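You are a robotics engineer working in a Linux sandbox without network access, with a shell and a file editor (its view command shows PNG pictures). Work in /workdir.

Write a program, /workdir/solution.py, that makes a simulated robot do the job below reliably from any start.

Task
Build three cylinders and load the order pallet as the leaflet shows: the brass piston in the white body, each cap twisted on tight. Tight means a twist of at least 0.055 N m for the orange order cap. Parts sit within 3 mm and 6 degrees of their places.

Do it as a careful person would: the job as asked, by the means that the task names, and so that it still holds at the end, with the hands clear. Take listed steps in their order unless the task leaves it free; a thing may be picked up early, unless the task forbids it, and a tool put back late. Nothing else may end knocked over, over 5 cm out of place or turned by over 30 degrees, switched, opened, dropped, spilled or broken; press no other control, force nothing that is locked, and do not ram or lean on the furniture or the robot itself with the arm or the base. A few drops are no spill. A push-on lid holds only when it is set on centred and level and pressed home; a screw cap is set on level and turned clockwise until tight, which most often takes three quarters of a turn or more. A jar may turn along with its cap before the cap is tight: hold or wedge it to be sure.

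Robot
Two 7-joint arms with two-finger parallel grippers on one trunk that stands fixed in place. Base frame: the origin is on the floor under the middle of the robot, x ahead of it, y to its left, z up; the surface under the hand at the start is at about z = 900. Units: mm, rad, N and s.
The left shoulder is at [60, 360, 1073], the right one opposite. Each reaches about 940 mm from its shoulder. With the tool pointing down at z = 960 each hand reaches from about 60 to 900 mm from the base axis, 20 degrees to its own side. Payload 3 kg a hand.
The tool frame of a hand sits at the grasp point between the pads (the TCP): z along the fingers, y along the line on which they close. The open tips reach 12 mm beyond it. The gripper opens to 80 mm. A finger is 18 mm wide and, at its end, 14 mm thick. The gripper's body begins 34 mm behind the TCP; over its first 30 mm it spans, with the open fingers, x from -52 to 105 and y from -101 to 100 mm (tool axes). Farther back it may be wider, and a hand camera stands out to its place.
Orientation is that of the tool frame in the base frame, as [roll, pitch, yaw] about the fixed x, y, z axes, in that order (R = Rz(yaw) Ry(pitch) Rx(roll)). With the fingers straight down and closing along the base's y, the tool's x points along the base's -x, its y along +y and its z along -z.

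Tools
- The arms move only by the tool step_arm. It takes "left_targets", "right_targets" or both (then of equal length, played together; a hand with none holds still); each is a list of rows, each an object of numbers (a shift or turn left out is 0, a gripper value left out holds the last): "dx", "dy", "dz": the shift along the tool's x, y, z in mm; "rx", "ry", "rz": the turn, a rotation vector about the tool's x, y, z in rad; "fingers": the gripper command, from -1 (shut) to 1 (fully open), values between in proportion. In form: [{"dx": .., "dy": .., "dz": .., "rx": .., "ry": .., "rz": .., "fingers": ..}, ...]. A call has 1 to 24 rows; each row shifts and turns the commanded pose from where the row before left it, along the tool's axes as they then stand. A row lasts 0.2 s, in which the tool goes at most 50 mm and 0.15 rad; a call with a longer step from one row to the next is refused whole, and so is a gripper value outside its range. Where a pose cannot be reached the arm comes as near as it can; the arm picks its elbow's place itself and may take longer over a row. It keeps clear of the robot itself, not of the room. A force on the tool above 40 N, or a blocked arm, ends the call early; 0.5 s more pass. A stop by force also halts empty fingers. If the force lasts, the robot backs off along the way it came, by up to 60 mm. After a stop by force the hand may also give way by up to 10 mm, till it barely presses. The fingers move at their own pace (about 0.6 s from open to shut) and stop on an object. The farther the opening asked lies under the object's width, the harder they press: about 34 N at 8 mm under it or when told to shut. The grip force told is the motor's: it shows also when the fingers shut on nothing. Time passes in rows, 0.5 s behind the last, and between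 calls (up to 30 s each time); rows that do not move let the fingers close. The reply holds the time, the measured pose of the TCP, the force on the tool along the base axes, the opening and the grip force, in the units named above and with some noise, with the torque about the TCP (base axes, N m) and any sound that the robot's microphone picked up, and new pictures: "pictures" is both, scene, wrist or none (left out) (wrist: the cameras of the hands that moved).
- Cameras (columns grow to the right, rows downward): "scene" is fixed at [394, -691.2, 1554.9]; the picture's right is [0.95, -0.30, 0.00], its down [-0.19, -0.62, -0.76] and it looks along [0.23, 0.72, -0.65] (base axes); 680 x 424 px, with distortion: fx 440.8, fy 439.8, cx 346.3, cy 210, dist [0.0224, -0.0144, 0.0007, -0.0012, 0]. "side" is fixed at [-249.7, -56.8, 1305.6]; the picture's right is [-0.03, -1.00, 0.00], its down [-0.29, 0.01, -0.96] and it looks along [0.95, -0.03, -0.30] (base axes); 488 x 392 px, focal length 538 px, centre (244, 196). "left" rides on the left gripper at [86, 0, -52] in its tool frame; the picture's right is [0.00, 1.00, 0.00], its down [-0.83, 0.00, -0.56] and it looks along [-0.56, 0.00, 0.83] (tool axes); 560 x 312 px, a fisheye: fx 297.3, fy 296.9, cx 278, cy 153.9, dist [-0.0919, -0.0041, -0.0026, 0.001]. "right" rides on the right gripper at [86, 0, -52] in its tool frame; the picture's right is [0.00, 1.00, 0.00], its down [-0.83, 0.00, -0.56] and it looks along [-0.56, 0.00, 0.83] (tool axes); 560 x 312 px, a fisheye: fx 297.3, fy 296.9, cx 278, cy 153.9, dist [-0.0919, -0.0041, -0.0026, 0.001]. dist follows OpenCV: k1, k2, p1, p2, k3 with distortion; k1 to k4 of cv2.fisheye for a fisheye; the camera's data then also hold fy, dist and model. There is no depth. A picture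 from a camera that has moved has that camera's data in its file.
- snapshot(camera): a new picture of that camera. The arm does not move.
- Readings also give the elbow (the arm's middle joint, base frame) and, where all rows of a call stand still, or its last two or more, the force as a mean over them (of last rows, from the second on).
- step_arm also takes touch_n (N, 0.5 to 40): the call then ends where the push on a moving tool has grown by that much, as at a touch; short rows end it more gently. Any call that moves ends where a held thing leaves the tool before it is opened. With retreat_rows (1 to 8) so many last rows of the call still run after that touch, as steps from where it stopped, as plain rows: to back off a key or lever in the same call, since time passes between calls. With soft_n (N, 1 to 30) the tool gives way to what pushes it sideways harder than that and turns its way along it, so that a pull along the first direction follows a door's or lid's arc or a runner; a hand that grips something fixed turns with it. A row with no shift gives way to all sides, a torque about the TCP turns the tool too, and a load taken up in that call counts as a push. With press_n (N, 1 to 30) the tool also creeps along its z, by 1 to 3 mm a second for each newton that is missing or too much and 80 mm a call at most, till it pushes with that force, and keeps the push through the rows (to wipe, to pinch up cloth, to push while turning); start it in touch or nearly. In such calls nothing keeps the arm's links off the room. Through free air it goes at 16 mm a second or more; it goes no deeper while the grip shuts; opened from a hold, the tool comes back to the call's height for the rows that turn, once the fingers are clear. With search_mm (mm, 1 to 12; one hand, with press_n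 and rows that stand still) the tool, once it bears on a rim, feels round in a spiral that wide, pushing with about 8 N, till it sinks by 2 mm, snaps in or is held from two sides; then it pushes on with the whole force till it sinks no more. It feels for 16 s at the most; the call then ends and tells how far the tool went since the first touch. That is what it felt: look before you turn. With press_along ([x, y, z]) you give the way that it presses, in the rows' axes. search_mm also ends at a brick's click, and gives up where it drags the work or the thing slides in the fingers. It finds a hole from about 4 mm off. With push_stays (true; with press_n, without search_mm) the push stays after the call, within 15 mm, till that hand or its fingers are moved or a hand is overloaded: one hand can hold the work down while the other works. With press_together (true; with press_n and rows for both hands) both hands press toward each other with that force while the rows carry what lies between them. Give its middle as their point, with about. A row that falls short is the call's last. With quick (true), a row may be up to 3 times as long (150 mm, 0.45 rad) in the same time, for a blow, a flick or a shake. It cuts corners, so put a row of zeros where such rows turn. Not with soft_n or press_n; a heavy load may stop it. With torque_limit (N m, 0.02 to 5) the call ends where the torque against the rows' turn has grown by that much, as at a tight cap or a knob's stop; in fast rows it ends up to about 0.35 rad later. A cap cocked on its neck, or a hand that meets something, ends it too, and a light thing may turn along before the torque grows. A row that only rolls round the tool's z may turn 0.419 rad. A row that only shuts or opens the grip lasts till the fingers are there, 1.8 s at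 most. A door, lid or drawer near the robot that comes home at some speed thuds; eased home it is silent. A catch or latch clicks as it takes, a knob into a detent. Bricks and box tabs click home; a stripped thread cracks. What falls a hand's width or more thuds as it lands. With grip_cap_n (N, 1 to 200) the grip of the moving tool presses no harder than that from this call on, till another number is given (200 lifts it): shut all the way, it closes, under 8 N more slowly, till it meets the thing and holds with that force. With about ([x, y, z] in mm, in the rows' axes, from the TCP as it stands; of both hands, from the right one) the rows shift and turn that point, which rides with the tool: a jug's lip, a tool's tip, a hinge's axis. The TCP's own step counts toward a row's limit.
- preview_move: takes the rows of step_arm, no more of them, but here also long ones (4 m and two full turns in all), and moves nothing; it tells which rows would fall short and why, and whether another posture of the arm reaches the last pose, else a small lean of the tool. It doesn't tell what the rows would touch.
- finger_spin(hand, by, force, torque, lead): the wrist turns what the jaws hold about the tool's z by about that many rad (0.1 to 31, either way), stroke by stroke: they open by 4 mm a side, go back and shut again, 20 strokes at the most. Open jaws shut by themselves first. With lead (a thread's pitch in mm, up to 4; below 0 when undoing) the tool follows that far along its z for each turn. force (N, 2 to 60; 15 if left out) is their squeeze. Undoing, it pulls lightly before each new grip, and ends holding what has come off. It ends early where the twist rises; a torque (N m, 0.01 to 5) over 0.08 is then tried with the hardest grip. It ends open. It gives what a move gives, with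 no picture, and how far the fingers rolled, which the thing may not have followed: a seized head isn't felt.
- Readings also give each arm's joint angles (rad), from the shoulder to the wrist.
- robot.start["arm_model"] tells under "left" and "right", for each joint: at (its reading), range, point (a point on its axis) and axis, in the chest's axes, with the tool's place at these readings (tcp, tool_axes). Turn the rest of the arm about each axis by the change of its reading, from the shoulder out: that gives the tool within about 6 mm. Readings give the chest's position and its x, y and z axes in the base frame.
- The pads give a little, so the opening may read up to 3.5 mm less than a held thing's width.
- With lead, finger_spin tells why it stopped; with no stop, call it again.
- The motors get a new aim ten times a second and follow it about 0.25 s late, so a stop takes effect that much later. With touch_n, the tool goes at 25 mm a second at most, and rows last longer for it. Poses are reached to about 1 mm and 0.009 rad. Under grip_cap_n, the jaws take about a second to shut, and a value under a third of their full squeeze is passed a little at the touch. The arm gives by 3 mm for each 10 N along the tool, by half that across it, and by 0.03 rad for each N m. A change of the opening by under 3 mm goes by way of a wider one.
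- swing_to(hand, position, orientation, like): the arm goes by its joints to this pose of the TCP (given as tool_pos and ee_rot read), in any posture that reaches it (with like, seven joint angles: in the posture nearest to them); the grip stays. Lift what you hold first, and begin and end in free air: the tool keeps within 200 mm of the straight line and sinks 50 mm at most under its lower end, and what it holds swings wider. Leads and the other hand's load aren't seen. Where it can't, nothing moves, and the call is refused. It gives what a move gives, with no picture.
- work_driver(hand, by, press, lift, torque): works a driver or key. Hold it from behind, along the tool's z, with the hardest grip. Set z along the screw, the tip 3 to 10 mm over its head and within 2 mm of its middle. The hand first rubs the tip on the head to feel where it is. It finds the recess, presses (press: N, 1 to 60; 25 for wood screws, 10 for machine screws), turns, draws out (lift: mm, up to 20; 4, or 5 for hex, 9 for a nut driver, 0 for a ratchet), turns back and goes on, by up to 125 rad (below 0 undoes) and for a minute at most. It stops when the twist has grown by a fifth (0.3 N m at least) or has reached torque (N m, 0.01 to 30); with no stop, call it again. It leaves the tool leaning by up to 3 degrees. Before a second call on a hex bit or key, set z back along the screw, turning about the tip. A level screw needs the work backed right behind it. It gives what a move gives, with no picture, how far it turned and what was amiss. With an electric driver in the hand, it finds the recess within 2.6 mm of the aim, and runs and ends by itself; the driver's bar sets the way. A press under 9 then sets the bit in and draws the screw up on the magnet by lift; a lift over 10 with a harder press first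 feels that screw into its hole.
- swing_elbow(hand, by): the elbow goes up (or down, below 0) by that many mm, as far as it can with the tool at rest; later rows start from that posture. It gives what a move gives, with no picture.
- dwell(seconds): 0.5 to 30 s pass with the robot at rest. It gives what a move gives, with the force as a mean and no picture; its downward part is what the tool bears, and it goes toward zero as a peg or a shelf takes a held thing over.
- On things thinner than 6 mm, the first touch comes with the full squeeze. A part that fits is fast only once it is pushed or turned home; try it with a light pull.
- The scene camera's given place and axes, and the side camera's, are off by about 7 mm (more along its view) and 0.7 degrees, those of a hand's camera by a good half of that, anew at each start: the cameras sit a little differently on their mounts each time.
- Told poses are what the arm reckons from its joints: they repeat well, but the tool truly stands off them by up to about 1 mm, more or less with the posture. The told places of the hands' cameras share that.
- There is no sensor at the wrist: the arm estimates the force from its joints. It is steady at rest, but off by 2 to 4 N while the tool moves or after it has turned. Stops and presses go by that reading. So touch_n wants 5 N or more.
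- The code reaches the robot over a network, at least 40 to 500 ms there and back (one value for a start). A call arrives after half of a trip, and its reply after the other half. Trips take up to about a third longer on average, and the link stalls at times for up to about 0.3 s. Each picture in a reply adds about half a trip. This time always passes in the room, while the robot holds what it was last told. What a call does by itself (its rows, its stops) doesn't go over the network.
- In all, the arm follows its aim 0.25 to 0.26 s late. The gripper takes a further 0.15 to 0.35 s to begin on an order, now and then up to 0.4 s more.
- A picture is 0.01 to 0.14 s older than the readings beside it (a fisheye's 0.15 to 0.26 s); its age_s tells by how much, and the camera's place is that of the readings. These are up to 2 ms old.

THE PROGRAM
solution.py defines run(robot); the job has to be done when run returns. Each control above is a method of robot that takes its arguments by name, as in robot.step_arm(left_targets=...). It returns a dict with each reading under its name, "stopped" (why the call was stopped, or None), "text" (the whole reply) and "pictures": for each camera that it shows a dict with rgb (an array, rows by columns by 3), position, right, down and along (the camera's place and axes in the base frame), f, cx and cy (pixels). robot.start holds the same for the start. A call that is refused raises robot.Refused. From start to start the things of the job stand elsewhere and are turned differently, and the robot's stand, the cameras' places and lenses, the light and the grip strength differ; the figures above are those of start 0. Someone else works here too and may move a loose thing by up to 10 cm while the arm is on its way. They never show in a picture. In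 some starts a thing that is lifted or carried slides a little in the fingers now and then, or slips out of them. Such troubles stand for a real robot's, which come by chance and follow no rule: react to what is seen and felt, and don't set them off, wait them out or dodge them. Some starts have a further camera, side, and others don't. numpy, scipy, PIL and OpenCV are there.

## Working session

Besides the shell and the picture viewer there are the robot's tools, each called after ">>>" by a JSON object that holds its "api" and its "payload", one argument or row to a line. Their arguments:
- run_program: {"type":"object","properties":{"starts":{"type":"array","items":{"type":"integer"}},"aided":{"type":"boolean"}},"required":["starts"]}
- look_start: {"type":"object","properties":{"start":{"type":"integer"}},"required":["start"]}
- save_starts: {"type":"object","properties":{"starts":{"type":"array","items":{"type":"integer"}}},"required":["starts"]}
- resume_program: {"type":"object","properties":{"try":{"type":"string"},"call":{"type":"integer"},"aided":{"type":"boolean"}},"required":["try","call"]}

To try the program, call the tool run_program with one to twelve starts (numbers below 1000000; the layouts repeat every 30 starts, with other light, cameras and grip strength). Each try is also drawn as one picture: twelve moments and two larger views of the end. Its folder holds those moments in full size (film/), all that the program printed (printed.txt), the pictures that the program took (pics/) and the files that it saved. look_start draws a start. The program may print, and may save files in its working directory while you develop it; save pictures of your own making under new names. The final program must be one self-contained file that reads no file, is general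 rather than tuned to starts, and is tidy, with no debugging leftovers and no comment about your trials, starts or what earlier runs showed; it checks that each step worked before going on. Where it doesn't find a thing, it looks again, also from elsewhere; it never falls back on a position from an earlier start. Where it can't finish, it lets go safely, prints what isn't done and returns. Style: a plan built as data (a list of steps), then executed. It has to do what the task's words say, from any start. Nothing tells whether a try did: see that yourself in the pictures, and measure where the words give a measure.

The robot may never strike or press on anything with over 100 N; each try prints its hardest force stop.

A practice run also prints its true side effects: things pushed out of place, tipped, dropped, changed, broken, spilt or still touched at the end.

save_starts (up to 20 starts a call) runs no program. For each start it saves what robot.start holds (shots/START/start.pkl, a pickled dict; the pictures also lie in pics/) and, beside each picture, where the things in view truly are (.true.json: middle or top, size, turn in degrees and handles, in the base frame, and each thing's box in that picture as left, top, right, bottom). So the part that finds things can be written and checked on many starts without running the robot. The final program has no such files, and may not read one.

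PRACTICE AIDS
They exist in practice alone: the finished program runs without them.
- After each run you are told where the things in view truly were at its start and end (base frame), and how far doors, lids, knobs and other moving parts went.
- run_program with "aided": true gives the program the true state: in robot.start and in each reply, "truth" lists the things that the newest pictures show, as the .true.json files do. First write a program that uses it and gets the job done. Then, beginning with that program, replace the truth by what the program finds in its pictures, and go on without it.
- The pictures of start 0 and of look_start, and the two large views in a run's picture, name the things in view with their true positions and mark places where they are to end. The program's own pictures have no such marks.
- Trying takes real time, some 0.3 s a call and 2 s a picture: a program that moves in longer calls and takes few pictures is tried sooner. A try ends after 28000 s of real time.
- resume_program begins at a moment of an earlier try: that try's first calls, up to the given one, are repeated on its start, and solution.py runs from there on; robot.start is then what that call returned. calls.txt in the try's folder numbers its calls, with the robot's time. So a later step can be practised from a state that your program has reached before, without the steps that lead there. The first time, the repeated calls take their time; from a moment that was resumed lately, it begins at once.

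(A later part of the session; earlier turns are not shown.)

```bash
cd /workdir && cat src/f_cell.py
```

```text
# ---------------------------------------------------------------- the work place

TABLE = 900.0
CARRY_HEIGHT = 105.0
HEADINGS = np.radians(np.arange(0, 360, 15))
SURE = 0.6
# headings to look from and places to look at, both in the pallet's frame
SURVEYS = [
    (0.0, [(0, 260), (130, 260), (100, 20), (-30, 20), (-10, -210), (160, -230)]),
    (0.9, [(200, -240), (60, -300), (-60, -150), (90, -40), (-60, 120), (60, 200), (100, 350)]),
    (-0.9, [(200, 320), (0, 350), (80, 120), (-70, 20), (90, -40), (20, -180), (100, -330)]),
]


class Cell:
    """The two arms and all that is known of the things on the table."""

    def __init__(self, robot):
        self.robot = robot
        self.arms = [Arm(robot, 'left'), Arm(robot, 'right')]
        self.workers, self.active = [], None  # the arms with calibrated cameras, and the one that moved last
        self.held = None  # the part in the active hand, with its pose in the tool frame
        self.pallet = self.easel = self.site = None
        self.trays, self.fixtures, self.loose = [], [], []
        self.stacks = {pocket: [] for pocket in POCKETS}
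        self.table = TABLE

    @property
    def loaded(self):
        return [part for stack in self.stacks.values() for part in stack]

    def things(self, *without):
        everything = [self.pallet, self.easel, *self.fixtures, *self.loose, *self.loaded]
        return [thing for thing in everything if thing is not None and thing not in without]

    def cloud(self, *without):
        return np.vstack([np.zeros((0, 3))] + [thing.cloud for thing in self.things(*without)])

    # moving about

    def hub(self, arm, pose, height):
        """A place near pose where the hand can turn freely: nearer the shoulder, and in front of the leaflet."""
        out = (pose.p - arm.reach.shoulder) * [1, 1, 0]
        point = arm.reach.shoulder + unit(out) * np.clip(np.linalg.norm(out), 400, 620)
        if self.site is not None:
            point = self.site(np.minimum(self.site.local(point), [10, math.inf, math.inf]))
        return Pose(np.array([*point[:2], height]), pose.R)

    def route(self, arm, goal):
        """Poses that lead to goal: up, across at a safe height, and down."""
        start, cloud, reach, best = arm.aim, self.cloud(), arm.reach, (-math.inf, None)
        if gap(start.p, goal.p) < 5 and np.linalg.norm(turn_vector(start.R.T @ goal.R)) < 0.05:
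            return reach.between(start, goal)
        low = self.table + CARRY_HEIGHT
        a, b = (pose.at_height(max(pose.p[2], low)) for pose in (start, goal))
        ways = [[]]
        for height in (max(a.p[2], b.p[2]), low + 90):
            near, far = self.hub(arm, a, height), self.hub(arm, b, height)
            ways += [[far], [near], [near, far], [near, Pose(near.p, far.R)], [Pose(far.p, near.R), far]]
        for way in ways:
            stations = [a, *way, b]
            across = [pose for p, q in zip(stations, stations[1:]) for pose in reach.between(p, q)]
            rolls = [reach.posture(pose)[4] for pose in (a, *across)]
            room = min([reach.clearance(pose, 60, cloud, self.table) for pose in across[:-1]], default=40)
            merit = min(room, 15) - 20 * sum(reach.strain(pose) == math.inf for pose in across[:-1])
            merit -= 100 * (np.abs(np.diff(rolls)).max(initial=0) > 1)
            if merit > best[0]:
                up = reach.between(start, a) if a.p[2] > start.p[2] + 0.5 else []
                best = merit, up + across + (reach.between(b, goal) if b.p[2] > goal.p[2] + 0.5 else [])
            if merit >= 15:
                break
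        return best[1]

    def travel(self, arm, goal, opening=None, look=False):
        for other in self.arms:
            if other is not arm:
                self.park(other, wide=gap(goal.p, other.home.p) < 350 or other.parked_wide)
        self.active, arm.parked_wide = arm, False
        for _ in range(2):
            stopped = arm.follow(self.route(arm, goal), opening=opening, look=look)
            if not stopped and np.linalg.norm(arm.tool.p - goal.p) < 3:
                return
            if stopped and stopped != 'out of reach':
                raise Setback(stopped)
            if stopped:
                self.swing(arm, self.hub(arm, goal, self.table + CARRY_HEIGHT + 90))
        raise Setback('the arm did not get there')

    def swing(self, arm, goal):
        """Gets an arm that is stuck at a joint's limit into another posture."""
        arm.go(arm.tool.at_height(max(arm.tool.p[2], goal.p[2])))
        try:
            arm.reply = self.robot.swing_to(hand=arm.name, position=(goal.p + arm.shift).tolist(),
                                            orientation=Rotation.from_matrix(goal.R).as_euler('xyz').tolist())
        except self.robot.Refused as refusal:
            raise Setback(str(refusal))
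        arm.aim, arm.doubt = arm.tool, 2.0

    def park(self, arm, wide=False):
        """Takes an arm out of the way: to its home, or farther out to its side."""
        goal, arm.parked_wide = arm.home.moved(np.array([-90, 240 * arm.reach.side, 0]) * wide), wide
        if np.linalg.norm(arm.aim.p - goal.p) > 20:
            arm.follow(self.route(arm, goal))

    def viewpoints(self, arm, point, distance, headings, pitches):
        """The tool poses, with their strain, from which the camera sees point in its middle."""
        cloud, found = self.cloud(), []
        for heading in headings:
            for pitch in pitches:
                R = fingers_down(heading, pitch)
                tool = Pose(point - R @ (CAMERA_PLACE + distance * CAMERA_AXIS), R)
                strain = max(arm.reach.strain(pose) for pose in (tool, tool.raised(15)))
                if strain < 1 and arm.reach.clearance(tool, 80, cloud, self.table) > 18:
                    found.append((strain, tool))
        return found

    def look_at(self, point, distance, heading):
        """A view of point from about this heading, by the arm that finds that easiest, or None."""
        options = []
        for arm in [self.active] if self.held else self.workers or self.arms:
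            for strain, tool in self.viewpoints(arm, point, distance, heading + HEADINGS[::2], (-0.15, 0, 0.2)):
                cost = strain + abs(wrap(tool.heading - heading)) + abs(tool.R[2, 0] - 0.15)
                options.append((cost + 0.5 * (arm is not self.active), arm, tool))
        if not options:
            return None
        _, arm, tool = min(options, key=lambda option: option[0])
        self.travel(arm, tool, opening=None if self.held else 80, look=True)
        return arm.look()

    # the pallet and the cameras

    def spot_pallet(self, view, expected):
        """The pallet's pose as this view shows it, sought near the expected one and then anywhere."""
        blockers = self.loaded
        score, pose = search(PALLET, [expected.turned(a) for a in (-0.05, 0, 0.05)], 14, 2, [view], blockers, 3)
        if score < 0.4:
            score, pose = (pallet_guesses([view], expected.p[2]) or [(0, None)])[0]
        if score < 0.4:
            return None
        pose, share = refine(PALLET, pose, [5, 5, 5, 0.02, 0.02, 0.05], [view], blockers, (5, 3, 2))
        return pose if share > 0.5 else None

    def set_pallet(self, pose):
        """Notes where the pallet is now; its load goes along."""
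        pose = flat(*pose.p, pose.heading)
        for thing in self.loaded:
            thing.pose = pose @ self.pallet.pose.inverse() @ thing.pose
        self.pallet = Thing(PALLET, pose, 'pallet')

    def recheck_pallet(self):
        """Looks whether the pallet is still where it was, and follows it if it has been moved."""
        known = self.pallet.pose
        for distance, heading in ((290, 0), (400, 0.8), (400, -0.8)):
            view = self.look_at(known.p, distance, known.heading + heading)
            pose = view and self.spot_pallet(view, known)
            if pose:
                return self.set_pallet(view.level(pose, np.zeros(3), known.p[2]))
        raise Setback('the pallet was not found')

    def find_pallet(self):
        pictures, top = self.robot.start['pictures'], self.table + PALLET_HEIGHT
        hands = [arm.view(pictures[arm.name]) for arm in self.arms if arm.name in pictures]
        fixed = [View(picture) for name, picture in pictures.items() if name in ('scene', 'side')]
        guesses = pallet_guesses(hands, top)[:2] + pallet_guesses(fixed, top)[:2]
        guesses = [pose for score, pose in sorted(guesses, key=lambda guess: -guess[0]) if score > 0.45]
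        sweep = [flat(550, y, top) for y in (0, 300, -300)]
        for guess in guesses + sweep:
            view = self.look_at(guess.p, 340 if guess in guesses else 460, guess.heading)
            pose = view and self.spot_pallet(view, guess)
            if pose:
                self.set_pallet(pose.at_height(top))
                self.site = self.pallet.pose.at_height(self.table)
                self.easel = Thing(EASEL, self.site @ flat(130, 35, 0), 'leaflet')
                return
        raise Setback('the pallet was not found')

    def calibration_poses(self, arm):
        """Reachable views of the pallet that differ as much as they can, in the order of their headings."""
        pallet, options = self.pallet.pose, []
        for distance, pitches in ((175, (0, 0.3)), (185, (-0.3,)), (270, (0,))):
            headings = pallet.heading + np.radians(np.arange(-120, 121, 30))
            options += [(distance, tool) for _, tool in self.viewpoints(arm, pallet.p, distance, headings, pitches)]
        marks = [np.array([*tool.R[:, 1], 2 * tool.R[2, 0], distance / 130]) for distance, tool in options]
        chosen = list(range(min(1, len(options))))
        while chosen and len(chosen) < min(8, len(options)):
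            chosen.append(int(np.argmax([min(np.linalg.norm(m - marks[i]) for i in chosen) for m in marks])))
        return sorted((options[i][1] for i in chosen), key=arm.reach.heading)

    def touch_pallet(self, arm):
        """The height of the pallet's plate, felt with the shut fingers."""
        pallet = self.pallet.pose
        poses = [Pose(pallet([8, 0, FINGER_TIP]), fingers_down(pallet.heading + heading)) for heading in HEADINGS]
        tool = min(poses, key=lambda pose: arm.reach.strain(pose.raised(60)) + abs(wrap(pose.heading - pallet.heading)))
        if arm.reach.strain(tool.raised(60)) == math.inf:
            return None
        self.travel(arm, tool.raised(14), opening=0)
        for _ in range(2):
            short = arm.feel_down(tool.raised(-9), 2)
        height = arm.tool.p[2] - FINGER_TIP
        arm.go(tool.raised(40))
        return height if 1 < short < 17 else None

    def calibrate(self, arm):
        """Finds how this arm's camera sits on its mount; returns the pallet's pose as this arm tells it."""
        seen = []
        for tool in self.calibration_poses(arm):
            self.travel(arm, tool, opening=80, look=True)
            view = arm.look()
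            pose = self.spot_pallet(view, self.pallet.pose)
            if pose is None:
                continue
            if gap(pose.p, self.pallet.pose.p) > 18 or abs(wrap(pose.heading - self.pallet.pose.heading)) > 0.1:
                self.set_pallet(pose.at_height(self.pallet.pose.p[2]))
                raise Setback('the pallet has moved')
            seen.append((view, find_edges(PALLET, pose, view, self.loaded, 2)))
        if len(seen) < 4:
            return None
        felt = self.touch_pallet(arm)
        start = self.pallet.pose.at_height(felt or self.pallet.pose.p[2])

        def errors(x):
            return np.concatenate([misses(view, start.nudged(x[:6]), marks, view.told.nudged(x[6:]))
                                   for view, marks in seen])

        x, spread = np.zeros(12), np.array([5, 5, 0 if felt else 1, 0, 0, 0.03, 3, 3, 3, 0.01, 0.01, 0.01])
        for scale in (20, 3, 0.7):
            x = solve(errors, x, spread, scale)
        if np.median(np.abs(errors(x))) > 0.8:
            raise Setback('the views of the pallet disagree')
        arm.mount = x[6:]
        return start.nudged(x[:6])

    def set_up(self):
        """Calibrates each arm that reaches the pallet, and brings both into one frame."""
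        nearest = sorted(self.arms, key=lambda arm: gap(arm.reach.shoulder, self.pallet.pose.p))
        for arm in nearest:
            if arm in self.workers or self.workers and gap(arm.reach.shoulder, self.pallet.pose.p) > 800:
                continue
            pose = self.calibrate(arm)
            if pose is None:
                continue
            if self.workers:
                arm.shift_frame(pose.p - self.pallet.pose.p)
            else:
                self.set_pallet(pose)
                self.table = pose.p[2] - PALLET_HEIGHT
                self.site = self.pallet.pose.at_height(self.table)
            self.workers.append(arm)
        if not self.workers:
            raise Setback('no camera could be calibrated')

    def scan(self, places, heading=0.0):
        views = [self.look_at(self.site([x, y, 0]), 290, self.site.heading + heading) for x, y in places]
        return [view for view in views if view is not None]

    def find_fixtures(self, views):
        """Finds the leaflet, the trays and the key set, which the hand has to keep clear of."""
        def near(shape, x, y, radius):
            return locate(shape, self.site @ flat(x, y, 0), radius, 0.12, views, [self.pallet])

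        self.easel = near(EASEL, 140, 35, 55) or self.easel
        self.trays = [tray for tray in (near(PARTS_TRAY, 10, -205, 40), near(BODY_TRAY, 10, 170, 40)) if tray]
        self.fixtures = [thing for thing in (*self.trays, near(KEY_SET, 115, 55, 40)) if thing]

    def floor(self, points):
        """The height of what lies under these points: table, tray, pallet or its load."""
        z = np.full(np.shape(points)[:-1], self.table)
        for tray in self.trays:
            z = np.where((np.abs(tray.pose.local(points)[..., :2]) < tray.shape.half).all(-1), z + TRAY_FLOOR, z)
        local = self.pallet.pose.local(points)[..., :2]
        z = np.where((np.abs(local) < [55, 83]).all(-1), self.pallet.pose.p[2], z)
        z = z - POCKET_DEPTH * (np.linalg.norm(np.abs(local) - POCKETS['green'], axis=-1) < POCKET_RADIUS - 6)
        for part in self.loaded:
            over = np.linalg.norm(part.pose.local(points)[..., :2], axis=-1) < part.shape.radius
            z = np.maximum(z, over * (part.pose.p[2] + part.shape.height))
        return z

    def grounded(self, point):
        return np.array([*point[:2], float(self.floor(point))])

    def match(self, name, point, views, radius=8):
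        """The part of this kind that best explains the views near point: upright if it can be, else fallen."""
        shape, ground = KINDS[name].shape, self.grounded(point)
        blockers = [self.pallet, self.easel, *self.fixtures, *self.loaded]
        views = sorted((view for view in views if view.sees(ground[None] + UP * shape.height / 2, blockers)[0]),
                       key=lambda view: np.linalg.norm(view.camera.p - ground))[:3]
        score, pose = search(shape, [resting(shape, ground, UP)], radius, 1.6, views, blockers)
        if 0.12 < score < 0.8:
            poses = [resting(shape, ground, axis) for axis in fallen_axes(shape)]
            other, fallen = search(shape, poses, 6, 2, views, blockers)
            other, fallen = search(shape, [fallen.turned(a, fallen(UP * shape.height / 2)) for a in (-0.17, 0, 0.17)],
                                   1, 1, views, blockers)
            if other > score + 0.08:
                score, pose = other, fallen
        score, pose = search(shape, [pose], 1, 0.5, views, blockers)
        return Thing(shape, pose, name, score)

    def find_parts(self, views, names, on_pallet=False):
        """All loose parts of these kinds that the views show, the surest first."""
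        points = plane(self.site, np.arange(-150, 330, 2), np.arange(-420, 460, 2))
        points[..., 2] = self.floor(points) + 9
        spots = {name: [] for name in names}
        for view in views:
            pixels = view.project(points)
            way = points - view.camera.p
            clear = view.shows(pixels) & (np.linalg.norm(way, axis=2) < np.minimum(-1.9 * way[..., 2], 430))
            clear[clear] = view.sees(points[clear], [self.pallet, self.easel, *self.fixtures, *self.loaded])
            if not on_pallet:
                clear &= points[..., 2] < self.table + 20
            for name in names:
                shape = KINDS[name].shape
                image = sample(salience(view, shape.tone), pixels) * clear
                for spot in peaks(image, shape.radius / 3, int(shape.radius) | 1, 0.1, 10):
                    if all(gap(points[spot], other) > 5 for other in spots[name]):
                        spots[name].append(points[spot])
        found = [self.match(name, spot, views) for name in names for spot in spots[name]]
        parts = []
        for part in sorted(found, key=lambda part: -part.score):
            if part.score > 0.3 and self.has_room(part, [*parts, *self.loose, *self.loaded]):
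                parts.append(part)
        return parts

    def has_room(self, part, others):
        """Whether a part can be there at all, with the other things where they are."""
        boxes = [box_distance(thing.pose.local(part.middle), *box)
                 for thing in (self.easel, *self.fixtures) for box in thing.shape.boxes]
        return min(boxes) > 3 and all(
            math.dist(part.middle, other.middle) > 0.6 * (part.shape.radius + other.shape.radius) for other in others)

    def missing(self, needed):
        return needed - Counter(part.name for part in (*self.loose, *self.loaded))

    def add_parts(self, views, needed, least, on_pallet):
        for part in self.find_parts(views, list(self.missing(needed)), on_pallet):
            if part.score > least and self.missing(needed)[part.name]:
                self.loose.append(part)

    def survey(self, needed):
        """Finds the loose parts anew, from more and more places as long as one is missing."""
        self.loose, views = [], []
        for heading, places in SURVEYS:
            views += self.scan(places, heading)
            if len(self.fixtures) < 3:
                self.find_fixtures(views)
            self.add_parts(views, needed, SURE, bool(self.loaded))
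            if not self.missing(needed):
                return
        self.add_parts(views, needed, 0, True)

    def seek(self, needed, near):
        """Looks for missing parts round a point, and then everywhere."""
        views = []
        for heading in (0, 0.9, -0.9):
            views += self.scan([self.site.local(near)[:2]], heading)
            self.add_parts(views, needed, SURE, True)
            if not self.missing(needed):
                return
        self.survey(needed)
```

```bash
cd /workdir && cat src/g1_plan.py src/g2_hands.py
```

```text
# ---------------------------------------------------------------- choosing grasps

FINE_HEADINGS = np.radians(np.arange(0, 360, 10))
PITCHES = (0, 0.1, -0.1, 0.2, -0.2, 0.3, -0.3, 0.4, -0.4)
STEEP_PITCHES = (0.5, -0.5, -0.6, -0.7, -0.85)
RIGHTING_LEAN = 0.62
TWIST_HOLD = 5.3


@dataclass
class Grasp:
    cost: float
    arm: Arm = None
    part: Thing = None
    grip: Pose = None  # the tool in the part's frame
    opening: float = 0.0


NO_GRASP = Grasp(math.inf)


def cheapest(grasps):
    return min(grasps, key=lambda grasp: grasp.cost)


def finger_drop(R):
    """How far the lowest corner of the finger tips lies under the TCP."""
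    return -FINGER_TIP * R[2, 2] + FINGER_HALF * abs(R[2, 0])


def standing_grip(hold, heading, pitch):
    R = fingers_down(heading, pitch)
    return Pose(UP * max(hold, FINGER_HALF * abs(R[2, 0]) + 1) - FINGER_TIP * R[:, 2], R)


def styles(name, pitches):
    """The ways to grip a standing part, as cost, height of the finger tips and pitch, the best first."""
    return sorted((5 * abs(pitch) + 1.2 * rank, hold, pitch)
                  for rank, hold in enumerate(KINDS[name].holds) for pitch in pitches)


def lying_grip(part, way, pitch):
    """The grip across a lying part, with the camera facing along its axis (way 1) or against it (way -1)."""
    axis, floor = way * part.pose.axis, part.cloud[:, 2].min()
    R = fingers_down(math.atan2(axis[1], axis[0]), pitch)
    point = part.pose(UP * KINDS[part.name].lying_hold)
    beyond = np.clip((point[2] - floor - 0.8 - FINGER_HALF * abs(R[2, 0])) / -R[2, 2], 0, 5)
    return part.pose.inverse() @ Pose(point - (FINGER_TIP - beyond) * R[:, 2], R)


def grip_families(part, hold, pitch):
    """Lists of grips on a part; within each list the part sits in the hand in the same way."""
    if abs(part.pose.axis[2]) < 0.7:
        return [[lying_grip(part, way, pitch)] for way in (1, -1)]
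    foot = Pose(np.zeros(3)).nudged([0, 0, part.shape.height, math.pi, 0, 0] if part.fallen else np.zeros(6))
    return [[foot @ standing_grip(hold, heading, pitch) for heading in FINE_HEADINGS]]


class Planner(Cell):
    """Chooses how to take parts and where to turn the hand."""

    def rate(self, arm, tool, opening, cloud, limit=math.inf):
        """How awkward a pose is: 0 if it is easy, inf if it cannot be taken or is worse than limit."""
        cost = arm.reach.strain(tool)
        if cost < limit:
            cost = max(cost, arm.reach.strain(tool.at_height(self.table + CARRY_HEIGHT)))
        if cost >= limit:
            return math.inf
        room = arm.reach.clearance(tool, opening, cloud, self.table)
        return cost + 0.4 * max(0, 8 - room) + 6 * max(0, 1.5 - room) if room > -1 else math.inf

    def turning(self, tool):
        return 0.05 * abs(wrap(tool.heading - self.site.heading))

    def best_grasp(self, arm, part, grips):
        best, cloud, blockers, width = NO_GRASP, self.cloud(part), self.things(part), KINDS[part.name].width
        openings = ((width + 14, 0), (width + 6, 0.8)) if arm in self.workers else ((width + 20, 3),)
        for grip in grips:
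            tool = part.pose @ grip
            for opening, cost in openings:
                cost += self.turning(tool)
                cost += self.rate(arm, tool, opening, cloud, best.cost - cost)
                if cost < best.cost:
                    eye = tool.raised(40)(CAMERA_PLACE)
                    cost += 1.5 * any(thing.hides(eye, part.middle[None])[0] for thing in blockers)
                if cost < best.cost:
                    best = Grasp(cost, arm, part, grip, opening)
        return best

    def best_setting(self, arm, name, tools, cloud, liking=None):
        """The cost of the easiest of these poses for letting a part go, and that pose."""
        best = math.inf, None
        for tool in tools:
            cost = (liking or self.turning)(tool)
            cost += self.rate(arm, tool, KINDS[name].width + 9, cloud, best[0] - cost)
            if cost < best[0]:
                best = cost, tool
        return best

    def mouth(self, pocket):
        """The middle of the opening that the next part goes into."""
        stack = self.stacks[pocket]
        return stack[0].pose(UP * stack[0].shape.height) if stack else self.pallet.pose([*POCKETS[pocket], 0])

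    def pocket_setting(self, arm, name, held, pocket):
        goal = self.mouth(pocket) - UP * KINDS[name].entered
        tools = [flat(*goal, heading) @ held.inverse() for heading in HEADINGS]
        return self.best_setting(arm, name, tools, self.cloud(*self.stacks[pocket]))

    def direct_grasp(self, part, pocket):
        """The grasp with which one arm can best take a part straight to its place."""
        best = NO_GRASP
        for cost, hold, pitch in () if part.fallen else styles(part.name, PITCHES):
            for arm in self.workers:
                extra = cost + 0.3 * (arm is not self.active)
                if extra < best.cost:
                    extra += self.pocket_setting(arm, part.name, standing_grip(hold, 0, pitch).inverse(), pocket)[0]
                if extra < best.cost:
                    grasp = self.best_grasp(arm, part, [standing_grip(hold, h, pitch) for h in FINE_HEADINGS])
                    best = cheapest([best, replace(grasp, cost=grasp.cost + extra)])
        return best

    def free_spots(self, *without):
        """Places on the trays' floors, the roomiest first."""
        cloud = self.cloud(*without)
        cloud = cloud[cloud[:, 2] < self.table + 60]
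        spots = [spot for tray in self.trays for spot in
                 tray.pose(grid(*(span(32 - half, half - 32, 22) for half in tray.shape.half), [TRAY_FLOOR]))]
        rooms = [np.linalg.norm(cloud[:, :2] - spot[:2], axis=1).min() for spot in spots]
        return [spots[i] for i in np.argsort(rooms)[::-1] if rooms[i] > 26]

    def resting_tools(self, held, shape, spot, pitch):
        """Tool poses of this pitch at which a held part just touches down at spot."""
        tools = []
        for heading in HEADINGS:
            tool = Pose(np.zeros(3), fingers_down(heading, pitch))
            part = Thing(shape, tool @ held)
            lift = max(-part.cloud[:, 2].min(), finger_drop(tool.R) + 0.8)
            tools.append(tool.moved(spot - part.middle * [1, 1, 0] + UP * lift))
        return tools

    def tray_setting(self, arm, name, held, spot, cloud):
        """How best to let a held part go at spot.

        That is so nearly upright that it comes to stand; failing that, lying with its top toward the
        shoulder, from where it can be stood up.
        """
        shape, low, high = KINDS[name].shape, min(STEEP_PITCHES), max(STEEP_PITCHES)
        axis = -held.axis if name == 'spring' and held.axis[2] > 0 else held.axis
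        upright = math.atan2(-axis[0], -axis[2])
        for pitch in dict.fromkeys(float(np.clip(upright, low + k, high - k)) for k in (0, 0.1, 0.2)):
            if abs(pitch - upright) < RIGHTING_LEAN:
                cost, tool = self.best_setting(arm, name, self.resting_tools(held, shape, spot, pitch), cloud)
                if tool is not None:
                    return cost + 5 * abs(pitch - upright), tool
        lying = upright - math.copysign(math.pi / 2 + droop(shape), upright)
        if not low - 0.3 < lying < high + 0.3:
            return math.inf, None
        inward = unit((arm.reach.shoulder - spot) * [1, 1, 0])
        return self.best_setting(arm, name, self.resting_tools(held, shape, spot, np.clip(lying, low, high)), cloud,
                                 lambda tool: 14 - 2 * (tool @ held).axis @ inward)

    def relay_grasp(self, part):
        """The grasp with which a part can best be taken to a tray, and stood up there if it has fallen."""
        best, spots, cloud = NO_GRASP, self.free_spots(part)[:8], self.cloud(part)
        for _, hold, pitch in styles(part.name, PITCHES + STEEP_PITCHES):
            for arm, grips in product(self.arms, grip_families(part, hold, pitch)):
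                grasp = self.best_grasp(arm, part, grips) if abs(pitch) < best.cost else NO_GRASP
                if grasp.cost + abs(pitch) < best.cost:
                    costs = [self.tray_setting(arm, part.name, grasp.grip.inverse(), spot, cloud)[0] for spot in spots]
                    grasp.cost += abs(pitch) + min(costs, default=math.inf)
                    best = cheapest([best, grasp])
        return best

    def best_stroke(self, pocket):
        """The arm, the first tool pose and the angle of the best clockwise turn of a cap."""
        cloud, seat = self.cloud(*self.stacks[pocket]), Pose(self.stacks[pocket][-1].pose.p)
        best, step = (math.inf,), FINE_HEADINGS[1]
        for pitch in PITCHES[:5]:
            for arm in self.workers:
                extra = 8 * abs(pitch) + 0.3 * (arm is not self.active)
                if extra >= best[0]:
                    continue
                tools = [seat @ standing_grip(TWIST_HOLD, -heading, pitch) for heading in FINE_HEADINGS]
                costs = 2 * [self.rate(arm, tool, 52, cloud) for tool in tools]
                for first, tool in enumerate(tools):
                    for count in (8, 11, 14):
                        cost = extra + max(costs[first:first + count + 1]) + (14 - count) / 6 + self.turning(tool)
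                        if cost < best[0]:
                            best = cost, arm, tool, count * step
        if best[0] == math.inf:
            raise Setback('the cap is out of reach')
        return best[1:]


# ---------------------------------------------------------------- handling the parts

HIGH_LOOK = 75.0
CAP_LEAN = 0.15  # of a cap that rests on a tray's rim
CAP_FLANGE, CAP_GRIP = 4.3, 3.0
PECKS = [(0, 0), (0, 0), (0.8, 0), (-0.8, 0)]  # where to try a hole, in the tool's axes
# A cap locks a tenth of a turn after it has dropped between the lugs; then the body slips in its pocket.
# The twist asked for is far enough over the 0.055 N m of a tight cap to allow for the noise of its reading.
RIDING_PRESS, LOCKING_PRESS = 12, 22
LOCKING_TURN, LAST_PULL = 0.5, 0.25
TIGHT_READING, SAFE_TWIST = 0.10, 0.30


class Hands(Planner):
    """Picks parts up, sets them down and twists the caps."""

    def rests(self, part, point):
        """The poses in which a part may rest at point: as it was seen, and a cap also leaning on a tray's rim."""
        if part.name != 'cap' or part.fallen:
            return [resting(part.shape, self.grounded(point), part.pose.axis)]
        poses = [resting(part.shape, self.grounded(point), UP)]
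        for tray in self.trays:
            local = tray.pose.local(point)
            beyond = np.abs(local[:2]) - tray.shape.half
            k = beyond.argmax()
            if -24 < beyond[k] < 22:
                away = tray.pose.R[:, k] * np.sign(local[k] * beyond[k])
                poses.append(resting(part.shape, self.grounded(point), unit(UP + CAP_LEAN * away)))
        return poses

    def measure(self, part, views, radius):
        """Corrects a loose part's pose from close views; tells whether the part is there."""
        shape, blockers, middle = part.shape, self.things(part), UP * part.shape.height / 2
        score, pose = search(shape, [part.pose], radius, 1, views, blockers, 2.5)
        fits = []
        for rest in self.rests(part, pose(middle)):
            pose, share = refine(shape, rest, [3, 3, 1, 0, 0, 0.2 * part.fallen], views, blockers, (5, 3, 2), Pose(rest(middle)))
            fits.append((share, views[-1].level(pose, middle, rest(middle)[2])))
        share, pose = max(fits, key=lambda fit: fit[0])
        part.fits = [round(float(f[0]), 2) for f in fits]
        if score < 0.3 or share < 0.3:
            return False
        part.pose, part.score = pose, share
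        return True

    def check(self, part, arm, views, radius):
        """Makes sure that a part is where it was seen.  Only a calibrated camera may correct its pose."""
        if arm in self.workers:
            there = self.measure(part, views, radius)
        else:
            there = search(part.shape, [part.pose], 12, 1, views[-1:], self.things(part), 2.5)[0] > 0.3
        if not there:
            raise Gone(part)

    def pick(self, grasp):
        """Looks at the part twice on the way down, grips it and checks its width."""
        arm, part, kind = grasp.arm, grasp.part, KINDS[grasp.part.name]
        self.travel(arm, (part.pose @ grasp.grip).raised(HIGH_LOOK), opening=grasp.opening + 20, look=True)
        views = [arm.look()]
        self.check(part, arm, views, 7)
        tool = part.pose @ grasp.grip
        if self.rate(arm, tool, grasp.opening, self.cloud(part)) > grasp.cost + 5:
            raise Setback(f'the {part.name} has to be gripped in another way')
        over = part.cloud[:, 2].max() + finger_drop(tool.R) - tool.p[2] + 8
        arm.move(tool.raised(over + 8), opening=grasp.opening, look=True)
        views.append(arm.look())
        self.check(part, arm, views, 2)
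        tool = part.pose @ grasp.grip
        arm.move(tool.raised(over))
        if arm.feel_down(tool) > 2.5:
            raise Gone(part)
        held = Thing(part.shape, arm.tool.inverse() @ part.pose, part.name)
        if abs(arm.grip(0) + 1 - kind.width) > 3:
            arm.grip(grasp.opening)
            raise Gone(part)
        self.loose.remove(part)
        self.held = held

    def holds(self):
        return self.held is not None and self.active.opening > KINDS[self.held.name].width - 4

    def measure_held(self, view):
        """Corrects the held part's pose in the hand from a picture; returns the part as it is in the room.

        One picture tells a direction well and a distance badly, so the foot keeps its known height.
        """
        held = self.held
        if not self.holds():
            raise Setback(f'the {held.name} has slipped out')
        known, frame = view.tool @ held.pose, view.tool.nudged([0, 0, FINGER_TIP - 3, 0, 0, 0])
        pose, held.score = refine(held.shape, known, [2, 1.5, 2, 0.005, 0.02, 0], [view], (), (6, 3, 2), frame)
        held.free = view.tool.inverse() @ pose
        if held.score > 0.3:
            held.pose = view.tool.inverse() @ view.level(pose, np.zeros(3), known.p[2])
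        return Thing(held.shape, view.tool @ held.pose)

    def measure_mouth(self, pocket, view, *blockers):
        """Corrects the poses of the pallet and of the body in this pocket from a close view."""
        known, place = self.pallet.pose, np.array([*POCKETS[pocket], 0])
        pose, share = refine(PALLET, known, [2, 2, 2, 0, 0, 0.02], [view], [*self.loaded, *blockers], (6, 3, 2))
        if share < 0.45:
            raise Setback('the pallet is not where it was')
        self.set_pallet(view.level(pose, place, known.p[2]))
        self.pallet.score, self.pallet.free = share, pose.p[2] - known.p[2]
        if self.stacks[pocket]:
            body, *inside = self.stacks[pocket]
            others = [part for part in self.loaded if part is not body and (part not in inside or part.name == 'cap')]
            seat = self.pallet.pose @ flat(*POCKETS[pocket], -POCKET_DEPTH)
            pose, body.score = refine(body.shape, seat, [1, 1, 1, 0, 0, 0], [view], [self.pallet, *others, *blockers])
            body.pose = view.level(pose, UP * body.shape.height, seat.p[2] + body.shape.height)

    def sight(self, pocket):
        """Measures the held part and its place in one picture, so that the camera's errors cancel."""
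        view = self.active.look()
        self.measure_mouth(pocket, view, self.measure_held(view))
        return view

    def place(self, pocket):
        """Lowers the held part into the pocket, or into the body that stands there, and lets go."""
        arm, held, kind = self.active, self.held, KINDS[self.held.name]
        _, tool = self.pocket_setting(arm, held.name, held.pose, pocket)
        if tool is None:
            raise Setback('its place cannot be reached')
        heading = (tool @ held.pose).heading

        def over(height):
            return flat(*self.mouth(pocket), heading).raised(height) @ held.pose.inverse()

        self.travel(arm, over(24), look=True)
        self.sight(pocket)
        deepest = min(kind.sink + 1.5, over(0).p[2] - finger_drop(tool.R) - self.mouth(pocket)[2] - 1)
        for x, y in PECKS:
            arm.feel_down(over(8), look=True)
            view = self.sight(pocket)
            aside = tool.R @ [x, y, 0] * [1, 1, 0]
            arm.feel_down(over(2).moved(aside), 2)
            depth = deepest - arm.feel_down(over(-deepest).moved(aside), 2)
            if depth > min(kind.entered, deepest - 1):
                break
            if depth > -8:
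                part = view.tool @ held.pose
                held.pose = view.tool.inverse() @ view.level(part, np.zeros(3), part.p[2] + depth - 0.5 * bool(self.stacks[pocket]))
            if held.name == 'cap' and abs(depth - 0.5) < 0.7:
                break
        else:
            arm.press(8, search_mm=3)
        return self.let_go()

    def let_go(self):
        """Opens the hand, lifts it and looks at what it left."""
        arm, self.held = self.active, None
        arm.grip(arm.opening + 10)
        arm.move(arm.tool.raised(50), look=True)
        return arm.look()

    def put_down(self, pocket=None):
        """Stands the held part on a tray, where it can best be taken on to pocket."""
        arm, held, cloud, options = self.active, self.held, self.cloud(), []
        for spot in self.free_spots():
            cost, tool = self.tray_setting(arm, held.name, held.pose, spot, cloud)
            if tool is not None:
                part = Thing(held.shape, Pose(spot), held.name)
                options.append((cost + (min(self.direct_grasp(part, pocket).cost, 20) if pocket else 0), tool, part))
            if options and options[-1][0] < 1.5 or len(options) > 8 and min(o[0] for o in options) < 20:
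                break
        if not options:
            raise Setback('there is no room on the trays')
        _, tool, part = min(options, key=lambda option: option[0])
        self.travel(arm, tool.raised(14))
        arm.feel_down(tool.raised(-0.3), 2)
        view = self.let_go()
        if arm in self.workers:
            part = self.match(part.name, part.pose.p, [view], 12)
        self.loose.append(part)

    def seated(self, name, pocket):
        return Thing(KINDS[name].shape, Pose(self.mouth(pocket) - UP * KINDS[name].sink), name)

    def evidence(self, part, pocket, view):
        """How surely a view shows this part in its place, from 0 to 1."""
        blockers = [self.pallet, *(other for other in self.loaded if other is not part)]
        if part.name == 'spring':
            return 1
        if 'piston' in part.name:
            tops = part.pose(spokes(8) * 2 + UP * part.shape.height)
            return sample(view.layer(part.shape.tone), view.project(tops)[None]).mean()
        poses = [part.pose, part.pose.raised(CAP_FLANGE)] if part.name == 'cap' else [part.pose]
        return search(part.shape, poses, 2, 0.5, [view], blockers)[0]

    def confirm(self, name, pocket, view=None):
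        """Looks, from other sides too if need be, whether the part is in its place, and notes it there if so."""
        for heading in (None, 0, 0.9, -0.9):
            if heading is not None:
                view = self.look_at(self.mouth(pocket), 170, self.pallet.pose.heading + heading)
            if view is not None:
                self.measure_mouth(pocket, view, self.seated(name, pocket))
                part = self.seated(name, pocket)
                if self.evidence(part, pocket, view) > 0.45:
                    self.stacks[pocket].append(part)
                    return True
        return False

    def grip_cap(self, pocket):
        """Feels the height of a cap that lies on its body and grips its rim.

        Returns the arm, how far it can turn, and how far the cap stands above its seat.
        """
        body, cap = self.stacks[pocket][0], self.stacks[pocket][-1]
        arm, tool, stroke = self.best_stroke(pocket)
        grip = Pose(cap.pose.p).inverse() @ tool
        self.travel(arm, tool.raised(40), opening=60, look=True)
        self.measure_mouth(pocket, arm.look())
        cap.pose = self.seated('cap', pocket).pose
        top = cap.pose.p[2] + cap.shape.height
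        tool = (cap.pose @ grip).at_height(top + finger_drop(tool.R))
        arm.move(tool.raised(12), opening=0)
        raised = arm.feel_down(tool.raised(-6), 2) - 6
        if not -2.5 < raised < 6.5:
            raise Setback('the cap does not lie flat on its body')
        arm.move(tool.raised(raised + 8), opening=54, look=True)
        view, lying = arm.look(), cap.pose.raised(raised)
        pose, cap.score = refine(cap.shape, lying, [1, 1, 1, 0, 0, 0], [view], [body])
        pose = view.level(pose, UP * cap.shape.height, top + raised)
        tool = (pose @ grip).at_height(top + raised - CAP_GRIP - FINGER_TIP * tool.R[2, 2])
        if arm.feel_down(tool, 3) > 1.2 or abs(arm.grip(0) + 1 - KINDS['cap'].width) > 3:
            raise Setback('the cap could not be gripped')
        return arm, stroke, raised

    def tighten(self, pocket, press):
        """One clockwise stroke on a cap: till it drops between the lugs, then till it is tight; tells whether it is.

        The hand presses down, which wedges the body in its pocket.
        """
        arm, stroke, raised = self.grip_cap(pocket)
        seat, turned, tight = arm.tool.p[2] - raised * (raised > 2), 0.0, False
        while arm.tool.p[2] > seat + 2 and stroke > 0.3:
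            stroke -= arm.twist(0.3, RIDING_PRESS, SAFE_TWIST)[0]
        while abs(arm.tool.p[2] - seat) < 2 and not tight and stroke - turned > LAST_PULL + 0.15:
            angle, stiff = arm.twist(min(1.15, stroke - turned - LAST_PULL), press, TIGHT_READING)
            turned += angle
            tight = stiff and turned > LOCKING_TURN
        if tight:
            arm.twist(LAST_PULL, press, SAFE_TWIST)
        arm.press(1)
        tight = tight and abs(arm.tool.p[2] - seat) < 2
        self.let_go()
        return tight
```

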